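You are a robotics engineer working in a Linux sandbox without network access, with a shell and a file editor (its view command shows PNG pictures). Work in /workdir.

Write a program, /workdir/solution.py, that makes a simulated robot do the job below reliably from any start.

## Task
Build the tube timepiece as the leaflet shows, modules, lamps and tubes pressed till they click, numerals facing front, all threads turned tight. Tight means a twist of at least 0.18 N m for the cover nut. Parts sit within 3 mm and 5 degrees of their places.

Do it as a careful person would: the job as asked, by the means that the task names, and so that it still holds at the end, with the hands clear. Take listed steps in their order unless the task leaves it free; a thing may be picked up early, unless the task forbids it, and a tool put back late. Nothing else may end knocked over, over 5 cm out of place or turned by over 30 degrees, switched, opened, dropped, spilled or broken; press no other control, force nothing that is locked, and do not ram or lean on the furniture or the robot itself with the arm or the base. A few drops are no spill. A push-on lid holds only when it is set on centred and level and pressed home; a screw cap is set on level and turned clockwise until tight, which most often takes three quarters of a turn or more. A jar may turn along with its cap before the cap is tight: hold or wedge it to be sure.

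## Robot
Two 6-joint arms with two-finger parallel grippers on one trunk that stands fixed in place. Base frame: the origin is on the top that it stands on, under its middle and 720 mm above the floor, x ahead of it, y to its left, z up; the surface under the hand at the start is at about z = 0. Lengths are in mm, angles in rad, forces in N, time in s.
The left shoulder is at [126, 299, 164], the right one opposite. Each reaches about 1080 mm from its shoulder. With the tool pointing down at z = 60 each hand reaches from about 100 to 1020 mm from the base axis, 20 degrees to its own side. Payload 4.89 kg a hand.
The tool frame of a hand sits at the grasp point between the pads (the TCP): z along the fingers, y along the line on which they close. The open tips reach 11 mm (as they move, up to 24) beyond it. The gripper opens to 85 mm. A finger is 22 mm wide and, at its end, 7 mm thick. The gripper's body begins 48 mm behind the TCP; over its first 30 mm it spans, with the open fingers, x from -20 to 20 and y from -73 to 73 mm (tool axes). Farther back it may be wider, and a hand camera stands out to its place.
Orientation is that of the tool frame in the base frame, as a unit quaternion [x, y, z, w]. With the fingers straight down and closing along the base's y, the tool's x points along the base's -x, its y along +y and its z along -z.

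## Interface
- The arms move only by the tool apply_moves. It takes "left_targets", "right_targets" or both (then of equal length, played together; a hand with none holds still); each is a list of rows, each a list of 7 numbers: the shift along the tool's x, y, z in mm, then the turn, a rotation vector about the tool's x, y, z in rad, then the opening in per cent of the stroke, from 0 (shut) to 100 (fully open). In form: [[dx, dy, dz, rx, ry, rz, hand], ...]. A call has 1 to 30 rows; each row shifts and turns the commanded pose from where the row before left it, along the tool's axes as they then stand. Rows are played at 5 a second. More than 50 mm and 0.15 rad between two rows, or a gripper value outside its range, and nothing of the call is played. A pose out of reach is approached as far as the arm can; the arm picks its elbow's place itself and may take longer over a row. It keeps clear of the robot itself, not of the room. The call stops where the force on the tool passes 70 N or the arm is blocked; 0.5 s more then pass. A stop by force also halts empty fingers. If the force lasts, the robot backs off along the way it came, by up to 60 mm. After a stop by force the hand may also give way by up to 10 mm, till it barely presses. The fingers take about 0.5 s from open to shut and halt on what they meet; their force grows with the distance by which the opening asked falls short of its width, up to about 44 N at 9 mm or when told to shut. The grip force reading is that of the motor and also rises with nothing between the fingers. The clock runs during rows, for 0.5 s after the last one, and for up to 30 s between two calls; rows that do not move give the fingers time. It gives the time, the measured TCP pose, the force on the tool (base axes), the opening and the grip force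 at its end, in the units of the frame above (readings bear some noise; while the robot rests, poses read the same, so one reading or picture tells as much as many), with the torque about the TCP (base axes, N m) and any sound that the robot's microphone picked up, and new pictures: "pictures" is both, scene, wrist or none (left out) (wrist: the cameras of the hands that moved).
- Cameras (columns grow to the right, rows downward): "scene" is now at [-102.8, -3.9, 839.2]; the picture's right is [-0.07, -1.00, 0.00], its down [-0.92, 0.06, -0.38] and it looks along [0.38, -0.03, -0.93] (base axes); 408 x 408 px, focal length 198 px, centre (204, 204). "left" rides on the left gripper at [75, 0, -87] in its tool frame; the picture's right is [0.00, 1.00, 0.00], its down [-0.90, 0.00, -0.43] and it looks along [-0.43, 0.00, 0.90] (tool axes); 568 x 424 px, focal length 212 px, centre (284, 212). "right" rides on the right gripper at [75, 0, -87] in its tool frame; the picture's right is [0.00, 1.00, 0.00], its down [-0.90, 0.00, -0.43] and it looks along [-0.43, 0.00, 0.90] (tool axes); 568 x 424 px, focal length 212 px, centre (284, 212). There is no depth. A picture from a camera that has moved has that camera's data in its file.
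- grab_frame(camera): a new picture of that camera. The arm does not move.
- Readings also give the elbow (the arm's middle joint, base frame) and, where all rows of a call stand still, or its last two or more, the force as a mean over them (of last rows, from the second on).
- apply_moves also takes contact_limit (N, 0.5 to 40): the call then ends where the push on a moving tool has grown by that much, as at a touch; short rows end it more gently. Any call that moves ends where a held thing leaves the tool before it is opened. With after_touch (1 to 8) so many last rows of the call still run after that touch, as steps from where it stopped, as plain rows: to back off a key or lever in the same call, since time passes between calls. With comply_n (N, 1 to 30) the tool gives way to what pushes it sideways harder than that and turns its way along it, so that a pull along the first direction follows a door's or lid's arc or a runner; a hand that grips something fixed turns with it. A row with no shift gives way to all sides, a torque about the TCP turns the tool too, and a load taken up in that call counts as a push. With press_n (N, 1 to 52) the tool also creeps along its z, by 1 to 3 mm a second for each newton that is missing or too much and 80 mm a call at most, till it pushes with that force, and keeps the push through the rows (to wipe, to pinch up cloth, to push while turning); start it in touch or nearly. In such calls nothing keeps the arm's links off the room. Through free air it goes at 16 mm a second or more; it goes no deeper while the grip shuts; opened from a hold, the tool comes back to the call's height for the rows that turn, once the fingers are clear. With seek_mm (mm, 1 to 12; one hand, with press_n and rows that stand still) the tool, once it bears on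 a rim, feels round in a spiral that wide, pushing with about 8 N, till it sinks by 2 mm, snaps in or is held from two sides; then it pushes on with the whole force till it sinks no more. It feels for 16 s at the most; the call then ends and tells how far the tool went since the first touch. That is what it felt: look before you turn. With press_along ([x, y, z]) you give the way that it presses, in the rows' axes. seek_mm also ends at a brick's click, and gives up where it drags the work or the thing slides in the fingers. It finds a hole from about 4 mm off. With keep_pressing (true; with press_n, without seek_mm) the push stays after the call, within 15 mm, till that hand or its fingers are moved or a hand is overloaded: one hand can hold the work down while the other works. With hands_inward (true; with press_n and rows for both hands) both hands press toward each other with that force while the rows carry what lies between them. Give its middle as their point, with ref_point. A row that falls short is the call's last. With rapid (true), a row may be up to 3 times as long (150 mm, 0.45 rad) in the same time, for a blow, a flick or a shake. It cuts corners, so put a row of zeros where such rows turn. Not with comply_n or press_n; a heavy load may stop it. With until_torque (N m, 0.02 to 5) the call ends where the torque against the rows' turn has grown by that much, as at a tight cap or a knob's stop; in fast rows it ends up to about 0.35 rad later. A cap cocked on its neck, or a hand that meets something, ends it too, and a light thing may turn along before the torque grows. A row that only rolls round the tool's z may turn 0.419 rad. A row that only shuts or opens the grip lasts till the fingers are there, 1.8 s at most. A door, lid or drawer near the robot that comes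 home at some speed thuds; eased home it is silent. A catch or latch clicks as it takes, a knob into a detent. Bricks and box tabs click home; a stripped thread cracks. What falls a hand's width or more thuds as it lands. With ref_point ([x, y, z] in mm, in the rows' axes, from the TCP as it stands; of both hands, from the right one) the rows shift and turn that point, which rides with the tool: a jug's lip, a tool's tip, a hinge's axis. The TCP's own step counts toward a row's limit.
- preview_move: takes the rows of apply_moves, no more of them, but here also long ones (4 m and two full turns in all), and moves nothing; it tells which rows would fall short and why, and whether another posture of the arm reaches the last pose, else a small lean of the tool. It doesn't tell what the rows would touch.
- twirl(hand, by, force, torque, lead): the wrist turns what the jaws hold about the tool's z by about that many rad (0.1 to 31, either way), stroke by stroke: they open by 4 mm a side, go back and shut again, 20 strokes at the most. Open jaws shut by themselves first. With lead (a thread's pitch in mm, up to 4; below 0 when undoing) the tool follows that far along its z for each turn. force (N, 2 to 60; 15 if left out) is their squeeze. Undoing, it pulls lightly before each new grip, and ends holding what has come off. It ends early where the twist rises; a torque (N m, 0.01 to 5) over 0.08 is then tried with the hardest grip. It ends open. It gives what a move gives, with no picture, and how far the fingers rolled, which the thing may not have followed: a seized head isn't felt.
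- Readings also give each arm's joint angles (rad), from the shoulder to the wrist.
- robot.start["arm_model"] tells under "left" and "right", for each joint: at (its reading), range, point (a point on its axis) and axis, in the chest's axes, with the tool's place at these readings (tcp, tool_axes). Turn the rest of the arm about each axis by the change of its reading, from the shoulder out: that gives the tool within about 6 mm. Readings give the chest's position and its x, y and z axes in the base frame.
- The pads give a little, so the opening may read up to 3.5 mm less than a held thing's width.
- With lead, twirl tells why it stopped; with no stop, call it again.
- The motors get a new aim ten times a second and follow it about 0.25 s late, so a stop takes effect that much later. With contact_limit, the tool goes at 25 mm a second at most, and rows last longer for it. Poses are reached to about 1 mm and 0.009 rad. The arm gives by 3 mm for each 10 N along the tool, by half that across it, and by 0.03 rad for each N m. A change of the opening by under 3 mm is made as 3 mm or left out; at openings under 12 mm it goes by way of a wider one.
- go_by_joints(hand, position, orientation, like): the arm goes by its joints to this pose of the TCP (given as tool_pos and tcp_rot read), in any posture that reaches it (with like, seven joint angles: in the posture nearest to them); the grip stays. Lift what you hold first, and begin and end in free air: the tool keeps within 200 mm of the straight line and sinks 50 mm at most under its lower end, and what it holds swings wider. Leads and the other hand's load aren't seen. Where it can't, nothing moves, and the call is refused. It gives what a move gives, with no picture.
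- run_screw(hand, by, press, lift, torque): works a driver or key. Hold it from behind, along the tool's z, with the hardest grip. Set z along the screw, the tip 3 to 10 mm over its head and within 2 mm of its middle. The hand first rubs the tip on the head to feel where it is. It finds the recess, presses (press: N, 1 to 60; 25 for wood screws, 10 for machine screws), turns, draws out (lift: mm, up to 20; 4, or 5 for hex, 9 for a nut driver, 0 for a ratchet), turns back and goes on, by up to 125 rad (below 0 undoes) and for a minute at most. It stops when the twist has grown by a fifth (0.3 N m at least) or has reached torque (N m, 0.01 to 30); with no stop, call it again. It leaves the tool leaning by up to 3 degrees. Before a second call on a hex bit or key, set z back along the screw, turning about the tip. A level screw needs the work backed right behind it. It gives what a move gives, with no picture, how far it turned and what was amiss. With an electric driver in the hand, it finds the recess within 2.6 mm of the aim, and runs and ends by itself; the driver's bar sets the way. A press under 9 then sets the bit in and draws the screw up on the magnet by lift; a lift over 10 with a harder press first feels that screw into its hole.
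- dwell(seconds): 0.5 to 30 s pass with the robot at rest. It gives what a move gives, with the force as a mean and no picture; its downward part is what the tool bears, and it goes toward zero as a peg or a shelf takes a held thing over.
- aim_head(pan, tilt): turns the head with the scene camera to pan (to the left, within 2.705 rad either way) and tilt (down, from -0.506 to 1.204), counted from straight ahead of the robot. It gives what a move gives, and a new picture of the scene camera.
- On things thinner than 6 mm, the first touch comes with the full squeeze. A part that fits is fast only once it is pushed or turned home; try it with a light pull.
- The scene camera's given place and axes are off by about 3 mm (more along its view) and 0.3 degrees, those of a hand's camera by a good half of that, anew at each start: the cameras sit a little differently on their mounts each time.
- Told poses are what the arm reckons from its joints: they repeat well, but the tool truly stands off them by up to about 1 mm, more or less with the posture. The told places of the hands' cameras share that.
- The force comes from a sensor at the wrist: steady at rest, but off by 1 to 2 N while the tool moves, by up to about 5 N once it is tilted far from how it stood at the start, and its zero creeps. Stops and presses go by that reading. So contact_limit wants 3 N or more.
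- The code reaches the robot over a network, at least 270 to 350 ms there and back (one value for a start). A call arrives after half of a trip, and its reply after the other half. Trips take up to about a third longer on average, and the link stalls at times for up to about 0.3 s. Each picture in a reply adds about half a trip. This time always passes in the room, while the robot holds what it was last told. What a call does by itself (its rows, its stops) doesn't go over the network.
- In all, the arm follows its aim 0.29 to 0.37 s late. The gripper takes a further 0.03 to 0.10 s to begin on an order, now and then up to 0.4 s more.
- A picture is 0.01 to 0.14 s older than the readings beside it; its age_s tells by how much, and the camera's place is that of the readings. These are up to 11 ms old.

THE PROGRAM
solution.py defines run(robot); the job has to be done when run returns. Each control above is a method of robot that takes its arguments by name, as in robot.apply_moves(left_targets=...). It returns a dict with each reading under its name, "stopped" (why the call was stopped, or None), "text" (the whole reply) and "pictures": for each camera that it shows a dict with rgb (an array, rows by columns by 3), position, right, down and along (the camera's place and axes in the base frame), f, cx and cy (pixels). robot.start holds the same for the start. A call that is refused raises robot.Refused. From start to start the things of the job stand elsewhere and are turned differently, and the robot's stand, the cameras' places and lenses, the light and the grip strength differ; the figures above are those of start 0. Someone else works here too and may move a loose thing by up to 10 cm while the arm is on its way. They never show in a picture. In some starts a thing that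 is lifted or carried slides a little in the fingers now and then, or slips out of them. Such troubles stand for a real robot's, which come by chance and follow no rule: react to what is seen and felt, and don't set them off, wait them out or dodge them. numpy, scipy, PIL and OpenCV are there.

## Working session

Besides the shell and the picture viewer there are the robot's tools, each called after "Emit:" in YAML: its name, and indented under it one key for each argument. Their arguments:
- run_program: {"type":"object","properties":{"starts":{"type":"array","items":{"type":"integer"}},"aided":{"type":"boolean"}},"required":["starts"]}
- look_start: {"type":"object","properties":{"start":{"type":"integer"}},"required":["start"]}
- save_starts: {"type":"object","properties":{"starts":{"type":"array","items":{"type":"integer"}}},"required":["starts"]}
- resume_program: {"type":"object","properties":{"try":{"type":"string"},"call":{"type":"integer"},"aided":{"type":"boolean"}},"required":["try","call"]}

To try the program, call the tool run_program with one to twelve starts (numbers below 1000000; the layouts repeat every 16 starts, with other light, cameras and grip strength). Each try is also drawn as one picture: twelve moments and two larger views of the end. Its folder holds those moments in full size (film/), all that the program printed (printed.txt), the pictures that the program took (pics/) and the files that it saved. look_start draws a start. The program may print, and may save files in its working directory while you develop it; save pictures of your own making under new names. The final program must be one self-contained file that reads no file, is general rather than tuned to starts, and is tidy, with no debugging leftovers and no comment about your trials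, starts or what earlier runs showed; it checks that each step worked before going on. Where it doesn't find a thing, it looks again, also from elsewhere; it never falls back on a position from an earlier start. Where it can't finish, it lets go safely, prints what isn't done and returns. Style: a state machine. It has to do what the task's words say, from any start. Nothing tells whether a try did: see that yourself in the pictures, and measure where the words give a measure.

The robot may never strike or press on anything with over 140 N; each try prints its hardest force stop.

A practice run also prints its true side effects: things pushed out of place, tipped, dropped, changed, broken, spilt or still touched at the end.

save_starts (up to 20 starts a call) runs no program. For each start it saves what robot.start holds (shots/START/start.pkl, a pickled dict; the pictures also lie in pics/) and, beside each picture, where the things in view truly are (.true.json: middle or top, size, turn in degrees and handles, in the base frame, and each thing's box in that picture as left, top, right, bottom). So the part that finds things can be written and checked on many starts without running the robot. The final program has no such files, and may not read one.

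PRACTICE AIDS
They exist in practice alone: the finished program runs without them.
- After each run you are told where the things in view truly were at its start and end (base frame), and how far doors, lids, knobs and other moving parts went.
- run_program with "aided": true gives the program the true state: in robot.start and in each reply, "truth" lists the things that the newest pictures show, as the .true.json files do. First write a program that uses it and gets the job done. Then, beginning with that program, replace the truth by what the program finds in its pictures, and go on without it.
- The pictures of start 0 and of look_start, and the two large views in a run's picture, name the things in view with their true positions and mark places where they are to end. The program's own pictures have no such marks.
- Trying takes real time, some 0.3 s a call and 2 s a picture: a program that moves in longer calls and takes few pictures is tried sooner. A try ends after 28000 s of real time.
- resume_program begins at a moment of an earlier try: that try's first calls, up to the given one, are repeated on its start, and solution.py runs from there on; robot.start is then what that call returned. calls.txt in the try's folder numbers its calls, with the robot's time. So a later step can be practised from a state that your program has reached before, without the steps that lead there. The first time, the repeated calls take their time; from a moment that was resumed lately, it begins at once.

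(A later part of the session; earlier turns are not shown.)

```bash
cd /workdir && cat src/k_build.py | sed -n 420,660p
```

```text
            if miss > 6 or self.host.touched:
                return self.bring
            if miss < 0.4 + 0.1 * attempt + 0.6 * (kind is COVER or kind is NUT and not self.pecks):
                break
        return self.set_in

    def set_in(self):
        """Lowers the part till it touches and tries whether it is in. The socket's rim tells its true height."""
        arm, chart, kind = self.arm, self.chart, self.thing.kind
        arm.heard, above, self.host.touched = [], arm.aim, True
        arm.feel(shifted(arm.aim, -(self.height + 1.5) * Z))
        touch, inside, in_earnest = self.height, kind.entry - 1.3 if kind is NUT else 3.5, self.pecks or kind is not NUT
        if in_earnest and touch > 3.5:
            arm.press(17 if kind in MODULES else 6)
        if kind is TUBE and self.seat is not None and self.height > inside:
            self.find_keyway()
        height = self.height
        print('      peck',self.pecks,'touch %.1f height %.1f'%(touch,self.height),arm.force,arm.heard,(arm.measured@self.chart.held-self.place)[:2,3])  #D
        sunk = kind is not NUT and height < touch - (0.9 if kind in MODULES else 3)
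        self.engaged = bool(in_earnest and (sunk or height < inside))
        if not self.engaged:
            arm.ease()
            self.engaged = arm.feel(above, 3.5) and kind in MODULES
        if self.engaged and self.seat is None:
            return self.release
        if self.engaged:
            return {NUT: self.screw, TUBE: self.face_front}.get(kind, self.press_home)
        if self.seat is not None:
            rise = np.clip(kind.entry - height, -2.5, 2.5) * above[2, :3]
            self.taken, chart.held = shifted(self.taken, rise), shifted(chart.held, rise)
        self.pecks += 1
        return self.align if self.pecks % 4 else self.bring

    def turn_under_push(self, degrees, step, **options):
        """Turns the hand counterclockwise while it pushes lightly. Returns whether the twist stopped it."""
        arm, count = self.arm, max(1, round(abs(degrees) / step))
        return arm.push([spun(arm.aim, degrees * row / count) for row in range(1, count + 1)], 4, **options)

    def find_keyway(self):
        """Turns the tube to and fro till its key drops in."""
        for degrees in (SWEEP, -2 * SWEEP):
            self.turn_under_push(degrees, 3, until_torque=0.08)
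            if self.height < 3.5:
                return

    def press_home(self):
        """Presses the part down; one that snaps in, ever harder till it clicks."""
        arm, kind = self.arm, self.thing.kind
        for force in (18, 25, 32, 39, 46) if kind in SNAPPING else (6, 6, 9, 12):
            if kind not in SNAPPING and self.height > 2:
                arm.feel(shifted(arm.aim, -(self.height + 1.5) * Z))
            arm.press(force)
            print('      press',force,'height %.1f'%self.height,arm.force,arm.heard)  #D
            if arm.clicked if kind in SNAPPING else self.height < 2:
                arm.ease()
                return self.release
        arm.ease()
        if kind in MODULES:
            return self.press_board
        raise Trouble(f'the {kind.name} does not go home')

    def press_board(self):
        """Loosens the hold on a module that sticks half way, and presses on its board with the fingertips."""
        arm = self.arm
        arm.grip(self.grasp.pinch.width + 3)
        for force in (10, 20, 30, 40, 50):
            arm.press(force)
            print('      board',force,'height %.1f'%self.height,arm.force,arm.heard)  #D
            if arm.clicked:
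                break
        arm.ease()
        if not arm.clicked:
            raise Trouble(f'the {self.thing.kind.name} does not click')
        return self.release

    def face_front(self):
        """Feels for both ends of the tube's play in its keyway and leaves it midway."""
        arm, ends = self.arm, []
        arm.ease()
        start = arm.aim
        for sign in (1, -1):
            arm.play(straight(arm.aim, spun(start, sign * 30), 5, 1.2), until_torque=0.06)
            ends.append(wrap(yaw_of(arm.measured @ inverse(start))))
        print('      ends',np.round(ends,1),arm.heard)  #D
        arm.follow(straight(arm.aim, spun(start, np.mean(ends) if 19 < ends[0] - ends[1] < 32 else 0), 5, 3))
        arm.settle(arm.aim)
        return self.press_home

    def screw(self):
        """Turns the nut down, stroke by stroke, till it is tight."""
        arm, chart = self.arm, self.chart
        chart.plinth.touched = True
        start, depth, opening = on_grid(arm.aim), self.grasp.held[2, 3], self.grasp.pinch.release
        span = max(stroke(self.cell.planner(arm.hand), start, opening), 2 * STROKE)
        for _ in range(3300 // span + 2):
            if self.turn_under_push(-span, 15, until_torque=0.1):
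                for _ in range(12):
                    print('      twist %.2f'%arm.twist,'height %.1f'%self.height)  #D
                    if arm.twist > TIGHT:
                        if self.height > 3.5:
                            raise Trouble('the nut jams before it is down')
                        return self.release
                    self.turn_under_push(-4, 2)
            print('      stroke',span,'height %.1f'%self.height,arm.force,arm.twist)  #D
            level = (arm.measured @ chart.held)[2, 3]
            arm.grip(opening)
            back = wrap(yaw_of(start @ inverse(arm.aim)) - 170) + 170
            arm.play([spun(arm.aim, back * share) for share in np.linspace(0, 1, int(back / 22) + 2)[1:]])
            arm.settle(pose((*start[:2, 3], round(level + depth)), start[:3, :3]))
            chart.held = shifted(chart.held, ((arm.measured @ chart.held)[2, 3] - level) * Z)
            if abs(arm.grip(0) - self.grasp.pinch.width) > 2.5:
                raise Trouble('the nut came off its stud')
        raise Trouble('the nut does not get tight')

    def release(self):
        """Opens the fingers and draws them off the part."""
        arm, thing = self.arm, self.thing
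        thing.frame, thing.seated = self.place, self.seat is not None
        self.let_go()
        if thing.seated:
            return self.check
        self.patience, self.failed = self.patience - 20, []
        return self.locate

    def let_go(self):
        arm = self.arm
        self.chart.load, self.engaged = None, False
        arm.grip(self.grasp.pinch.release)
        arm.line(on_grid(backed(arm.aim, HOVER)))
        arm.settle(arm.aim)

    def check(self):
        """Makes sure that the part has stayed on its seat: by its click if it has one, else by pictures."""
        thing = self.thing
        if not (self.arm.clicked if thing.kind in SNAPPING else self.shows_seated()):
            thing.seated = False
            raise Trouble(f'the {thing.kind.name} is not on its seat')
        self.open.remove(self.seat)
        self.patience, self.failed, self.cell.shunned = PATIENCE, [], []
        return self.choose

    def shows_seated(self):
        """Whether a look from the plinth's front or back shows the part just where it belongs."""
        chart, thing, plinth = self.chart, self.thing, self.chart.plinth
        for side in (-90, 90):
            shot = self.cell.look_at((2 * thing.middle + plinth.middle) / 3, NEAR, 32, side=yaw_of(plinth.frame) + side)
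            if shot:
                view = self.cell.view(shot)
                chart.measure(plinth, view, afresh=True)
                solids = solids_of(chart.apart_from(thing))
                _, share = fit([view], thing.kind, thing.frame, (0.7, 0.7, 0.3, 0, 0, 0.3), solids)
                print('      check %.2f'%share,'z %.1f'%(home_in([view], thing.kind, thing.frame, (.2, .2, 3, 0, 0, 0.2), solids)[0]-thing.frame)[2,3])  #D
                if share > (0.55 if thing.kind is COVER else SURE):
                    return True
        return False

    # Ending, well or not

    def recover(self):
        """Gets the hand clear and takes the work up again where it can."""
        arm, chart = self.arm, self.chart
        self.cell.shunned, self.setbacks = [], self.setbacks + 1
        if chart is None or chart.floor:
            return self.prepare
        if chart.load and arm.gap < self.grasp.pinch.width - 4:
            self.forget_load()
        if chart.load and self.engaged:
            return self.back_out
        if not chart.load and arm.opening == 0:
            arm.grip(self.grasp.opening)
        if arm.aim[2, 3] < 130:
            arm.feel(on_grid(shifted(arm.aim, 45 * Z)), 10, 4)
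        arm.settle(on_grid(arm.aim))
        return self.lay_aside if chart.load and self.setbacks > 3 else self.review

    def forget_load(self):
        """Takes the part off the chart, to be looked for round where the hand has lost it."""
        self.hint = (self.arm.measured @ self.chart.held)[:3, 3]
        self.chart.things.remove(self.thing)
        self.chart.load, self.engaged = None, False

    def review(self):
        """Looks at the plinth, or the holder that is being worked on, to learn whether it has been pushed."""
        chart, eyes = self.chart, []
        host = self.host if chart.load and self.host else chart.plinth
        host.touched = True
        while host.touched and len(eyes) < 3 and (shot := self.cell.look_at(host.middle, 220, 20, eyes)):
            eyes.append(shot.picture['position'])
            chart.measure(host, self.cell.view(shot), afresh=True)
        if host.touched:
            raise Trouble(f'the {host.kind.name} does not show')
        if chart.load:
            return self.plan_anew if self.setbacks > 1 and self.seat is not None else self.bring
        return self.choose if self.thing in chart.things else self.search

    def lay_aside(self):
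        """Puts a part that sits badly in the fingers down on the mat, to find and take it anew."""
        self.carry_away()
        self.hint = (self.arm.measured @ self.chart.held)[:3, 3]
        self.put_down()
        self.chart.things.remove(self.thing)
        return self.search

    def back_out(self):
        """Draws a part that would not go home out of its socket. If it sticks, it is left there and taken anew."""
        arm = self.arm
        arm.ease()
        start = arm.aim
        if arm.opening == 0 and not arm.feel(shifted(start, (self.thing.kind.entry + 5 - self.height) * Z), 3.5):
            self.engaged, self.pecks = False, self.pecks + 1
            return self.align
        arm.feel(start)
        self.thing.frame = shifted(self.place, max(self.height, 0) * Z)
        self.let_go()
        return self.plan

    def carry_away(self):
        """Takes a part that is still in hand over a free spot."""
        arm, chart = self.arm, self.chart
        if chart and chart.load and not self.engaged:
            self.cell.go(arm.hand, shifted(arm.aim, self.free_spot() + HOVER * Z - (arm.aim @ chart.held)[:3, 3]))

    def put_down(self):
        if self.chart and self.chart.load:
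            self.arm.feel(shifted(self.arm.aim, -self.arm.aim[2, 3] * Z), 4, 4)
            self.let_go()

    def stand_up(self):
        if self.chart:
            self.cell.park(self.arm.hand)


def run(robot):
    Builder(robot).run()
```

```bash
cd /workdir && cat src/i_chart.py src/j_cell.py
```

```text
class Chart:
    """What is known of the bench and of the things on it."""

    def __init__(self, bench):
        self.bench, self.things, self.floor = bench, [], TALLEST
        self.load = self.held = None

    def all_of(self, kind):
        return [thing for thing in self.things if thing.kind is kind]

    def loose(self, *kinds):
        return [thing for thing in self.apart_from() if thing.kind in kinds and not thing.seated]

    def apart_from(self, *things):
        return [thing for thing in self.things if thing not in things and thing is not self.load]

    @property
    def plinth(self):
        return self.all_of(PLINTH)[0]

    @property
    def load_points(self):
        """Points that fill the part in hand, in the tool's frame; None if the hand is empty."""
        return carry(self.held, self.load.kind.points) if self.load else None

    def searches(self, views, *without):
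        return [Search(view, self.bench, self.apart_from(*without)) for view in views]

    def judge(self, views, thing, free=False):
        return judge(self.searches(views, thing), thing.kind, thing.frame, solids_of(self.apart_from(thing)), free)

    def measure(self, host, view, afresh=False):
        """Brings the plinth or the holder, with all that sits on it, to where a view shows it, if it shows well.

        Afresh it is looked for all over the view.
        """
        solids = solids_of([thing for thing in self.things if thing is not host], glass=True)
        frame = upright(*host.frame[:2, 3], 0, yaw_of(host.frame))
        frame, share = (find_again(view, self.bench, host.kind, frame, solids) if afresh
                        else home_in([view], host.kind, frame, LEVEL, solids))
        print('      host %.2f'%share,(frame-host.frame)[:3,3],'%.1f'%wrap(yaw_of(frame)-yaw_of(host.frame)),'afresh'*afresh)  #D
        if share > SURE:
            change, host.touched = frame @ inverse(host.frame), False
            for thing in self.things:
                if thing is host or thing.seated and host.kind is PLINTH:
                    thing.frame = change @ thing.frame

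    def free_slots(self, kind, *without):
        """The places in the holder in which no part of this kind is known to stand."""
        slots = [holder.frame @ pose(slot) for holder in self.all_of(TUBE_HOLDER) for slot in SLOTS[kind]]
        parts = [thing for thing in self.apart_from(*without) if thing.kind is kind]
        return [slot for slot in slots if all(distance(slot, part.frame) > 20 for part in parts)]

    def best_of(self, views, kind, frames, free=False):
        """The thing that comes of the rough pose that fits best, each also tried further along its length."""
        def merit(thing):
            return thing.merit * (lean_of(thing.frame) < 45)

        searches, solids = self.searches(views), solids_of(self.apart_from())
        best = max((judge(searches, kind, frame, solids, free) for frame in frames), key=merit)
        others = [judge(searches, kind, best.frame @ pose(x * X), solids, free) for x in (-26, -13, -5, 5, 13, 26)]
        return max(best, *others, key=merit)

    def find_cover(self, views):
        """The cover: level on its rest or on the bench, or else aslant on whatever it has fallen on."""
        searches = self.searches(views)
        slabs = [find_slab(searches, COVER, self.bench, level) for level in (REST_TOP, 0)]
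        cover = self.best_of(views, COVER, [slab.frame for slab in slabs])
        if cover.merit < 0.62 and max(slab.merit for slab in slabs) > 0.2:
            slabs += [find_slab(searches, COVER, self.bench, level) for level in (24, 40)]
            frames = [slab.frame @ turn(Y, pitch) @ turn(X, roll) for slab in slabs
                      for pitch, roll in ((0, 0), (9, 0), (-9, 0), (0, 25), (0, -25))]
            cover = max(cover, self.best_of(views, COVER, frames, free=True), key=lambda thing: thing.merit)
        return [cover] if cover.merit > SURE else []

    def find_tube_holder(self, views):
        """The holder and its tubes. Each place counts as filled until a closer look shows otherwise."""
        rough = find_slab(self.searches(views), TUBE_HOLDER, self.bench).frame
        full = self.best_of(views, FULL_HOLDER, [rough, spun(rough, 180)])
        tubes = [Thing(TUBE, full.frame @ pose(slot)) for slot in SLOTS[TUBE]]
        return [replace(full, kind=TUBE_HOLDER), *tubes] if full.merit > SURE else []

    def find_module_holder(self, views):
        """The holder, from the modules that stand in it, or else from its own colour."""
        holders = [self.judge(views, Thing(MODULE_HOLDER, thing.frame @ inverse(pose(SLOTS[thing.kind][0]))))
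                   for thing in self.loose(*MODULES) if abs(thing.frame[2, 3] - SUNK) < 1 and lean_of(thing.frame) < 5]
        if holders:
            return [max(holders, key=lambda holder: holder.merit)]
        holder = self.best_of(views, MODULE_HOLDER, [find_slab(self.searches(views), MODULE_HOLDER, self.bench).frame])
        return [holder] if holder.merit > 0.55 else []

    def find(self, views, kind, near=None, within_mm=np.inf):
        """Things of a kind that the views show and that are not on the chart.

        Tubes are looked for outside of their holder only near a given place.
        """
        if kind is COVER:
            return self.find_cover(views)
        if kind is TUBE:
            tubes = [self.judge(views, Thing(TUBE, slot)) for slot in self.free_slots(TUBE)]
            tubes = [tube for tube in tubes if tube.merit > SURE]
            if tubes or near is None:
                return tubes
        return find_parts(views, self.bench, self.apart_from(), kind, near, within_mm)

    def revise(self, views):
        """Forgets the loose parts that the views show to be gone, and notes the missing things that they show."""
        for thing in self.loose(*KIT):
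            if max(sight_of(view, thing, solids_of(self.apart_from(thing))) for view in views) > 0.5:
                if self.judge(views, thing).merit < FAINT:
                    print(f'the {thing.kind.name} is no longer where it was')
                    self.things.remove(thing)
        if not self.all_of(TUBE_HOLDER):
            self.things += self.find_tube_holder(views)
        for kind in (COVER, TUBE, *MODULES, NUT, LAMP, SPACER):
            missing = KIT[kind] - len(self.all_of(kind))
            for thing in self.find(views, kind)[:missing] if missing else ():
                self.note(thing)

    def note(self, thing):
        """Puts a part on the chart, and with the cover its rest."""
        self.things.append(thing)
        if thing.kind is COVER and abs(thing.frame[2, 3] - REST_TOP) < 1 and not self.all_of(COVER_REST):
            self.things.append(Thing(COVER_REST, shifted(thing.frame, -REST_TOP * Z)))


# ---------------------------------------------------------------- the robot at its bench

NEAR, WIDE = 170.0, 330.0


@dataclass
class Shot:
    """A picture of a hand's camera, with how the robot stood."""
    hand: str
    picture: dict
    tool: np.ndarray
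    blockers: list


class Cell:
    """The robot, with what it has learnt of its cameras and of the bench."""

    def __init__(self, robot):
        self.robot, self.chart = robot, None
        self.arms = {hand: Arm(robot, hand) for hand in HANDS}
        self.lenses = {hand: self.told_lens(hand) for hand in HANDS}
        self.arm, self.parked, self.shunned = self.arms[HANDS[0]], set(), []

    @property
    def joints(self):
        return {hand: arm.joints for hand, arm in self.arms.items()}

    def told_lens(self, hand):
        """A hand camera's pose in the tool's frame and its zoom, before calibration."""
        return inverse(told_pose(self.robot.start, hand)) @ camera_pose(self.robot.start['pictures'][hand]), 1.0

    def planner(self, hand, *without):
        other = PARKED if self.parked else self.arms[HANDS[hand == 'right']].joints
        solids = solids_of(self.chart.apart_from(*without), glass=True)
        shunned = [joints for whose, joints in self.shunned if whose == hand and joints is not None]
        return Planner(hand, other, self.chart.bench, solids, self.chart.floor, shunned)

    def way(self, arm, stops, load=None, *without):
        """A free way to the first of the stops, such that the robot itself accepts it and the further stops.

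        Postures at which this fails are shunned from then on.
        """
        for _ in range(5):
            planner = self.planner(arm.hand, *without)
            escape = planner.escape(arm.aim, arm.opening, load)
            path = planner.route([arm.aim, *escape][-1], stops[0], arm.opening, load)
            balk = stops[0] if path is None else arm.balks_at(escape + path, stops[1:])
            if balk is None:
                return escape + path
            print('      balk',arm.hand,'no route' if path is None else 'refused',balk[:3,3],joints_for(arm.hand,balk),np.round(planner.room(balk,arm.opening,load)))  #D
            self.shunned.append((arm.hand, joints_for(arm.hand, balk, slack=0.3)))
            if any(distance(balk, stop) + angle_between(balk, stop) < 15 for stop in stops):
                break
        raise Blocked(f'no free way for the {arm.hand} arm')

    def travel(self, arm, *stops):
        """Goes to the first of the stops; with a part in hand, at half the speed."""
        path = self.way(arm, stops, self.chart.load_points)
        if self.chart.load:
            path = [tool for start, goal in zip([arm.aim, *path], path) for tool in straight(start, goal, 23.5, 8.1)]
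        arm.follow(path)

    def park(self, hand):
        if hand not in self.parked:
            try:
                self.travel(self.arms[hand], forward(hand, PARKED)[0])
            except Blocked:
                raise Trouble(f'the {hand} arm cannot stand up') from None
            self.parked.add(hand)

    def go(self, hand, tool, *beyond):
        """Takes this hand to a pose through free air, with the other arm parked, if it can go on from there."""
        self.park(HANDS[hand == 'right'])
        self.arm = self.arms[hand]
        self.parked.discard(hand)
        self.travel(self.arm, on_grid(tool), *beyond)
        self.arm.settle(on_grid(tool))

    def overview(self, pan):
        picture = self.robot.aim_head(pan=pan, tilt=1.15)['pictures']['scene']
        return View(picture, camera_pose(picture), robot_solids(self.joints))

    def shoot(self):
        arm = self.arm
        arm.rest(pictures='wrist')
        if self.chart.load:
            self.chart.load.frame = arm.measured @ self.chart.held
        fingers = [solid.moved(arm.measured) for solid in hand_solids(arm.gap)]
        return Shot(arm.hand, arm.reply['pictures'][arm.hand], arm.measured,
                    robot_solids(self.joints, arm.hand) + fingers)

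    def view(self, shot):
        mount, zoom = self.lenses[shot.hand]
        view = View(shot.picture, shot.tool @ mount, shot.blockers, zoom)
        view.balance(self.chart.bench, solids_of(self.chart.things, glass=True))
        return view

    def vantages(self, hands, target, reach, slant, dislike):
        """Free poses from which a hand's camera sees the target, the most fitting first."""
        options = []
        for hand, azimuth, lean, stretch in itertools.product(hands, range(0, 360, 15), (0, 12, -12, 24, -20, 36),
                                                              (1, 1.2, 1.5)):
            aside = np.clip(slant + lean, 12, 27)
            tool = turn(Z, azimuth) @ DOWN @ turn(Y, aside - slant - lean)
            ray = reach * stretch * carry(turn(Y, -aside), Z)
            tool = shifted(tool, target - carry(tool, CAMERA + ray))
            q = joints_for(hand, tool)
            if q is not None:
                effort = 5 * np.abs(q - self.arms[hand].joints).max() + 15 * (hand in self.parked)
                options.append((abs(lean) + 60 * (stretch - 1) + effort + dislike(carry(tool, CAMERA)), hand, tool))
        planners = {hand: self.planner(hand) for hand in hands}
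        for _, hand, tool in sorted(options, key=lambda option: option[0]):
            own, things = planners[hand].room(tool, self.arms[hand].opening, self.chart.load_points)
            if own > 10 and things > 18 and planners[hand].sees(tool, target):
                yield hand, tool

    def look_at(self, target, reach=NEAR, slant=20, earlier=(), side=None, hands=HANDS):
        """A picture of the target, or None. It is taken slant degrees from overhead, from a given side if
        there is one, and else from another direction than the earlier cameras."""
        def dislike(eye):
            ways = [(other - target) / np.linalg.norm(other - target) for other in (eye, *earlier)]
            if side is not None:
                return abs(wrap(np.degrees(np.arctan2(ways[0][1], ways[0][0])) - side))
            return sum(3 * max(40 - np.degrees(np.arccos(min(ways[0] @ way, 1))), 0) for way in ways[1:])

        hands = [self.arm.hand] if self.chart.load else hands
        for hand, tool in itertools.islice(self.vantages(hands, np.array(target, float), reach, slant, dislike), 3):
            try:
                self.go(hand, tool)
                return self.shoot()
            except Trouble as trouble:
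                print(f'{trouble}; trying another place to look from')
        return None

    def calibrate(self, hand):
        """Learns how a hand's camera sits on its mount from several pictures of the plinth."""
        plinth, shots = self.chart.plinth, []
        for place, reach, slant in ((0, 300, 10), (-50, NEAR, 30), (50, NEAR, 30), (0, 210, 35)):
            eyes = [shot.picture['position'] for shot in shots]
            shot = self.look_at(carry(plinth.frame, (place, 0, BOARD)), reach, slant, eyes, hands=[hand])
            if shot:
                shots.append(shot)
                self.chart.measure(plinth, self.view(shot), afresh=True)
        if len(shots) < 3:
            raise Trouble(f'the {hand} camera gets no view of the plinth')
        mount, zoom = self.lenses[hand]
        plinth.frame = upright(*plinth.frame[:2, 3], 0, yaw_of(plinth.frame))
        for reaches in ((6, 4, 3), (3, 2, 1.25)):
            sights = [(view, visible_edges(view, PLINTH, plinth.frame),
                       lambda p, camera=view.frame: np.diag([1 + p[9] / 100, 1 + p[9] / 100, 1, 1])
                       @ inverse(camera @ nudge(p)) @ plinth.frame @ upright(p[6], p[7], 0, p[8]))
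                      for view in map(self.view, shots)]
            p, share, _ = register(sights, (2, 2, 3.5, 0.25, 0.25, 0.25, 3, 3, 1, 0.3), reaches)
            mount, zoom = self.lenses[hand] = mount @ nudge(p), zoom * (1 + p[9] / 100)
            plinth.frame = plinth.frame @ upright(p[6], p[7], 0, p[8])
        print(hand, 'lens', mount[:3, 3]-CAMERA, np.degrees(Rotation.from_matrix((inverse(self.told_lens(hand)[0])@mount)[:3, :3]).as_rotvec()), '%.4f %.2f'%(zoom, share), plinth.frame[:2,3],'%.2f'%yaw_of(plinth.frame))  #D
        if share < 0.4:
            self.lenses[hand] = self.told_lens(hand)
            raise Trouble(f'the pictures of the {hand} camera do not agree')
        return shots
```

```bash
cd /workdir && cat src/c_space.py src/d_body.py
```

```text
def tip_reach(opening):
    """How far the fingertips stand beyond the tool's origin at this opening."""
    return np.sqrt(57.5 ** 2 - (opening / 2 - 5.5) ** 2) - 33


def lattice(*axes):
    return np.stack(np.meshgrid(*axes, indexing='ij'), axis=-1).reshape(-1, len(axes)).astype(float)


FINGER = np.vstack([lattice((-11, -4, 4, 11), (0, 7.5), (0, -7, -14)),
                    lattice((-11, -4, 4, 11), (0, 7, 14), (-20, -29, -38)),
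                    lattice((-19, -10, 0, 10, 19), (0, 10, 20, 31), (-46, -58))])


def finger_points(opening):
    finger = FINGER + (0, opening / 2, tip_reach(opening))
    return np.vstack([finger, finger * (1, -1, 1)])


# ---------------------------------------------------------------- the bench and what stands on it

@dataclass
class Solid:
    """A box or, with a radius, a cylinder. Bores are round holes through it: place along x and radius."""
    frame: np.ndarray
    half: tuple
    radius: float = 0.0
    colour: str = 'any'
    bores: tuple = ()
    edged: bool = True

    def moved(self, frame):
        return replace(self, frame=frame @ self.frame)

    def points(self):
        spans = [np.linspace(-h, h, max(2, int(h / 6) + 2)) for h in self.half]
        points = lattice(*spans)
        if self.radius:
            points[:, :2] *= self.radius / np.maximum(np.hypot(*points[:, :2].T), self.radius)[:, None]
        return carry(self.frame, points)

    def corners(self):
        return carry(self.frame, (DRUM if self.radius else CUBE) * self.half)


CUBE = lattice((1, -1), (1, -1), (1, -1))
DRUM = np.array([(np.cos(angle), np.sin(angle), z) for z in (1, -1) for angle in np.arange(16) * np.pi / 8])


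def block(x, y, length, width, bottom, top, colour='any', **more):
    return Solid(pose((x, y, (bottom + top) / 2)), (length / 2, width / 2, (top - bottom) / 2), 0, colour, **more)


def cylinder(x, y, radius, bottom, top, colour='any', **more):
    return Solid(pose((x, y, (bottom + top) / 2)), (radius, radius, (top - bottom) / 2), radius, colour, **more)


class Clutter:
    """Distances from points to a set of solids."""

    def __init__(self, solids, hollow=False):
        solids = list(solids) or [block(0, 0, 1, 1, -100, -99)]
        frames = np.array([inverse(solid.frame) for solid in solids])
        self.axes, self.offsets = frames[:, :3, :3].transpose(0, 2, 1), frames[:, None, :3, 3]
        self.radii = np.array([solid.radius for solid in solids])[:, None]
        self.half = np.array([solid.half for solid in solids])[:, None]
        self.bores = [(index, *bore) for index, solid in enumerate(solids) for bore in solid.bores] if hollow else []

    def distances(self, points):
        local = points @ self.axes + self.offsets
        beyond = np.abs(local) - self.half
        x, y = beyond[..., 0] + self.radii, beyond[..., 1] + self.radii
        side = np.hypot(np.maximum(x, 0), np.maximum(y, 0)) + np.minimum(np.maximum(x, y), 0) - self.radii
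        for index, place, radius in self.bores:
            side[index] = np.maximum(side[index], radius - np.hypot(local[index, :, 0] - place, local[index, :, 1]))
        z = beyond[..., 2]
        return (np.hypot(np.maximum(side, 0), np.maximum(z, 0)) + np.minimum(np.maximum(side, z), 0)).min(0)


MAT_DEPTH, MAT_LENGTH = 218, 900


@dataclass
class Bench:
    """The bench, told by the far and left edges of the kit's mat. Leaflets stand behind the mat."""
    far: float
    left: float

    def clearance(self, points, radii):
        x, y, z = (points + np.outer(radii, (1, 1, -1))).T
        lean = 5 + 0.5 * np.maximum(points[:, 2] - radii / 4, 0)
        beside_leaflet = np.abs(points[:, 1] - self.left + 520) > 170 - radii
        behind = np.maximum(self.far + np.where(beside_leaflet, np.minimum(lean, 40), lean) - x, z - 275)
        over_neighbour = np.minimum(np.minimum(z - 230, self.far - 50 - x), self.left + 230 - y)
        return min(behind.min(), np.maximum(self.left + 135 - y, over_neighbour).min())

    def holds(self, points, margin=0):
        """Which points lie over the part of the bench that belongs to this kit."""
        x, y = points[..., 0], points[..., 1]
        return ((x > -40 - margin) & (x < self.far + 15 + margin)
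                & (y > self.left - MAT_LENGTH - 130 - margin) & (y < self.left + 120 + margin))

    def on_mat(self, points):
        return ((np.abs(points[..., 0] - self.far + MAT_DEPTH / 2) < MAT_DEPTH / 2)
                & (np.abs(points[..., 1] - self.left + MAT_LENGTH / 2) < MAT_LENGTH / 2))


class Planner:
    """Tells whether a pose is free for one arm and finds ways between poses, keeping off the shunned postures."""
    LOW_LINKS = LINK_OF >= list(LINKS).index('wrist1')
    BULK = LOW_LINKS & (LINK_OF != list(LINKS).index('pads'))
    CHANCE = np.random.default_rng(0)

    def __init__(self, hand, other_joints, bench, solids, floor=0.0, shunned=()):
        self.hand, self.bench, self.clutter, self.floor = hand, bench, Clutter(solids), floor
        self.shunned = np.reshape(shunned, (-1, 6))
        self.others = forward(HANDS[hand == 'right'], other_joints)[1]

    def room(self, tool, opening, load=None):
        """The arm's room from the robot itself, and the hand's room from everything else."""
        q = joints_for(self.hand, tool)
        if q is None:
            return -99.0, -99.0
        spheres = forward(self.hand, q)[1]
        own = min(self_clearance(spheres, self.others), *(160 * np.linalg.norm(self.shunned - q, axis=1) - 30),
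                  *(150 * np.minimum(q - JOINT_LOW, JOINT_HIGH - q)))
        if own < -20:
            return own, -99.0
        points = carry(tool, finger_points(opening) if load is None else np.vstack([finger_points(opening), load]))
        radii = np.concatenate([RADII[self.BULK] + 8, np.zeros(len(points))])
        near = np.vstack([spheres[self.BULK], points])
        things = (np.minimum(self.clutter.distances(near), near[:, 2] - self.floor) - radii).min()
        walls = min(self.bench.clearance(spheres, RADII), self.bench.clearance(points, np.zeros(len(points))))
        return own, min(things, walls)

    def sees(self, tool, target):
        """Whether the line from the hand's camera to the target is clear of the robot and of tall things."""
        ray = np.linspace(target, carry(tool, CAMERA), 30)[1:]
        spheres = forward(self.hand, joints_for(self.hand, tool))[1]
        behind = LINK_OF < list(LINKS).index('wrist1')
        robot = np.vstack([np.column_stack([spheres, RADII])[behind], np.column_stack([self.others, RADII]), MAST])
        return (gaps(ray, robot[:, :3]) - robot[:, 3]).min() > 14 and self.clutter.distances(ray[3:]).min() > 4

    def sweep(self, start, goal):
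        """Poses along the straight way through joint space; near the bench at evenly changing height."""
        first, last = joints_for(self.hand, start), joints_for(self.hand, goal)
        count = max(2, int(distance(start, goal) / 46), int(angle_between(start, goal) / 8))
        while True:
            path = [forward(self.hand, q)[0] for q in np.linspace(first, last, count)]
            if max(start[2, 3], goal[2, 3]) < 400:
                for tool, height in zip(path, np.linspace(start[2, 3], goal[2, 3], count)):
                    tool[2, 3] = height
            if all(distance(a, b) < 46 and angle_between(a, b) < 8 for a, b in zip(path, path[1:])):
                return path
            count += 1 + count // 8

    def route(self, start, goal, opening, load=None):
        """A free path of poses from start to goal, as low and as direct as may be, or None."""
        ends = [(end, self.room(end, opening, load)) for end in (start, goal)]

        def free(tool):
            wanted = np.min([np.add(room, -1 + max(distance(tool, end) - 25, 0) / 3) for end, room in ends], axis=0)
            return np.all(np.array(self.room(tool, opening, load)) >= np.clip(wanted, (-15, -20), (12, 14)))

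        def leg(a, b):
            if not (free(a) and free(b)):
                return None
            path = self.sweep(a, b)
            halves = [straight(p, q, 23)[0] for p, q in zip(path, path[1:])]
            if not all(free(tool) for tool in path[::4] + path + halves):
                return None
            jumps = np.diff([joints_for(self.hand, tool) for tool in path], axis=0)
            return [*path[1:], b] if np.abs(jumps).max() < 0.45 else None

        def raised(tool, height):
            return shifted(tool, max(height - tool[2, 3], 0) * Z)

        for height in (0, 110, 135, 160, 200, 330):
            stops = [start, raised(start, height), raised(goal, height), goal]
            legs = [leg(a, b) for a, b in zip(stops, stops[1:]) if not np.allclose(a, b)]
            if all(legs):
                return sum(legs, [])
        return self.explore(start, goal, leg, [raised(end, 170) for end in (start, goal)])

    def escape(self, start, opening, load=None):
        """The shortest straight way from a cramped pose to a free one on which the room never shrinks."""
        if min(self.room(start, opening, load)) < (14 if start[2, 3] > 220 else 0):
            for step in sorted(lattice(range(-320, 81, 40), range(-320, 321, 40), (40, 80, 120)), key=np.linalg.norm):
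                if min(self.room(shifted(start, step), opening, load)) > 15:
                    path = straight(start, shifted(start, step), 25)
                    rooms = [min(*self.room(tool, opening, load), 15) for tool in [start, *path]]
                    if np.all(rooms > np.maximum.accumulate(rooms) - 3):
                        return path
        return []

    def explore(self, start, goal, leg, stops):
        """Grows ways from both ends through ever more distant stops until two of them meet."""
        first, last = joints_for(self.hand, start), joints_for(self.hand, goal)
        if first is None or last is None:
            return None
        chance, sides = self.CHANCE, ([[start]], [[goal]])
        for spread in np.linspace(0.2, 1.2, 250):
            q = first + chance.random() * (last - first) + spread * chance.normal(size=6) * (1, .6, .7, .5, .3, .5)
            stop = stops.pop() if stops else forward(self.hand, np.clip(q, JOINT_LOW + 0.1, JOINT_HIGH - 0.1))[0]
            ways = []
            for side in sides:
                near = sorted(side, key=lambda way: 10 * len(way) + distance(way[-1], stop))[:4]
                ways.append(next((way + path for way in near if (path := leg(way[-1], stop))), None))
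                if ways[-1]:
                    side.append(ways[-1])
            if all(ways):
                return ways[0][1:] + ways[1][-2::-1]
        return None


# ---------------------------------------------------------------- moving the robot

class Trouble(Exception):
    """A step did not go as it should; the state machine decides how to go on."""


class Blocked(Trouble):
    """The arm has no way to where it should go; it has not moved."""


def told_pose(reply, hand):
    return pose(reply[hand + '_tool_pos'], Rotation.from_quat(reply[hand + '_tcp_rot']).as_matrix())


def on_grid(tool):
    """The nearest pose that the arm can take: it moves in steps of 1 mm and half a degree."""
    result = pose(np.round(tool[:3, 3]), tool[:3, :3])
    if lean_of(tool @ DOWN) < 0.3:
        result[:3, :3] = (turn(Z, np.round(2 * yaw_of(tool @ DOWN)) / 2) @ DOWN)[:3, :3]
    return result


class Arm:
    """One arm. It keeps track of the pose that it was last told to take."""
    GIVE = 0.35

    def __init__(self, robot, hand):
        self.robot, self.hand, self.reply = robot, hand, robot.start
        self.aim = self.measured
        self.opening = min(self.gap, 85.0)
        self.heard = []

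    @property
    def measured(self):
        return told_pose(self.reply, self.hand)

    @property
    def joints(self):
        return np.delete(self.reply[self.hand + '_joint angles'], 2)

    @property
    def gap(self):
        return self.reply[self.hand + '_finger_gap']

    @property
    def force(self):
        return np.array(self.reply[self.hand + '_ft_force'])

    @property
    def twist(self):
        return self.reply[self.hand + '_torque'][2]

    @property
    def clicked(self):
        """Whether the last that was heard is a part snapping in, and not one popping out."""
        return self.heard[-1:] == ['snap']

    def rows(self, path):
        rows = []
        for start, goal in zip([self.aim, *path], path):
            step = inverse(start) @ goal
            spin = Rotation.from_matrix(step[:3, :3]).as_rotvec()
            rows.append([*step[:3, 3].tolist(), *spin.tolist(), float(min(self.opening / 0.85, 100))])
        return {self.hand + '_targets': rows}

    def play(self, path, **options):
        """Plays the poses as rows. Returns why the arm stopped short, or None."""
        for first in range(0, len(path), 30):
            batch = path[first:first + 30]
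            self.reply = self.robot.apply_moves(**self.rows(batch), **options)
            self.heard += re.findall('snap|pop', ' '.join(re.findall('heard: (.*)', self.reply['text'])))
            stop = self.reply['stopped']
            if stop and 'measured one' in stop:
                self.aim = self.measured
            elif stop:
                self.aim = self.nearest([self.aim, *batch])
            else:
                self.aim = batch[-1]
            if stop:
                return stop
        return None

    def nearest(self, path):
        fine = [tool for a, b in zip(path, path[1:]) for tool in [a, *straight(a, b, 0.25, 0.25)]]
        measured = self.measured
        return min(fine, key=lambda tool: distance(tool, measured) + angle_between(tool, measured))

    def near_aim(self, tolerance):
        return distance(self.aim, self.measured) < tolerance and angle_between(self.aim, self.measured) < tolerance / 2

    def follow(self, path):
        """Goes along a path through free air and makes sure that it got there."""
        stop = self.play(path)
        if not stop and not self.near_aim(3):
            print('      lag',(self.measured-self.aim)[:3,3],angle_between(self.aim,self.measured),len(path))  #D
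            stop = self.rest(2)
        if not stop and not self.near_aim(3) and self.near_aim(15):
            print('      off',(self.measured-self.aim)[:3,3],angle_between(self.aim,self.measured))  #D
            self.settle(self.aim)
        if stop or not self.near_aim(3):
            self.aim = self.measured
            raise Trouble(f'the {self.hand} arm stopped short: {stop or "it was held back"}')

    def line(self, goal, step=40.0):
        self.follow(straight(self.aim, goal, step))

    def rest(self, rows=1, **options):
        return self.play([self.aim] * rows, **options)

    def grip(self, opening):
        self.opening = opening
        self.rest()
        return self.gap

    def feel(self, goal, force=4.0, step=1.5):
        """Moves straight toward the goal until it touches. Returns whether it touched."""
        return bool(self.play(straight(self.aim, goal, step), contact_limit=force))

    def press(self, force):
        """Pushes straight down and keeps the push. The hand gives way to what a former push has put on it sideways."""
        yielded = shifted(self.aim, 0.2 * self.force * (1, 1, 0) * (self.force[2] > 10))
        self.push([yielded] * 5, force)

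    def push(self, path, force, **options):
        """Plays the poses with a downward push. Returns whether the arm stopped short."""
        stop = self.play(path, press_n=force, press_along=(-self.aim[2, :3]).tolist(), **options)
        self.aim = shifted(self.aim, ((self.measured - self.aim)[2, 3] - self.GIVE * max(self.force[2], 0)) * Z)
        return bool(stop)

    def ease(self):
        """Takes the push off without leaving the touch."""
        self.play([pose(self.measured[:3, 3], self.aim[:3, :3])] * 2)

    def settle(self, tool):
        """Takes a nearby pose as an absolute aim, which ends any doubt about the pose last told."""
        q = joints_for(self.hand, tool)
        like = np.insert(self.joints if q is None else q, 2, 0).tolist()
        try:
            self.reply = self.robot.go_by_joints(hand=self.hand, position=tool[:3, 3].tolist(), like=like,
                                                 orientation=Rotation.from_matrix(tool[:3, :3]).as_quat().tolist())
            self.aim = self.measured if self.reply['stopped'] else tool
        except self.robot.Refused:
            self.play(straight(self.aim, tool, 40))
            self.aim = self.aim if self.near_aim(3) else self.measured

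    def balks_at(self, path, beyond=()):
        """The first pose of a path, or of the stops beyond it, that the robot finds out of reach; else None."""
        stops = [*path[::-1 - len(path) // (30 - len(beyond))][::-1], *beyond]
        try:
            short = re.search(r'fall short: row (\d+)', self.robot.preview_move(**self.rows(stops))['text'])
        except self.robot.Refused:
            return None
        return stops[int(short[1]) - 1] if short else None
```

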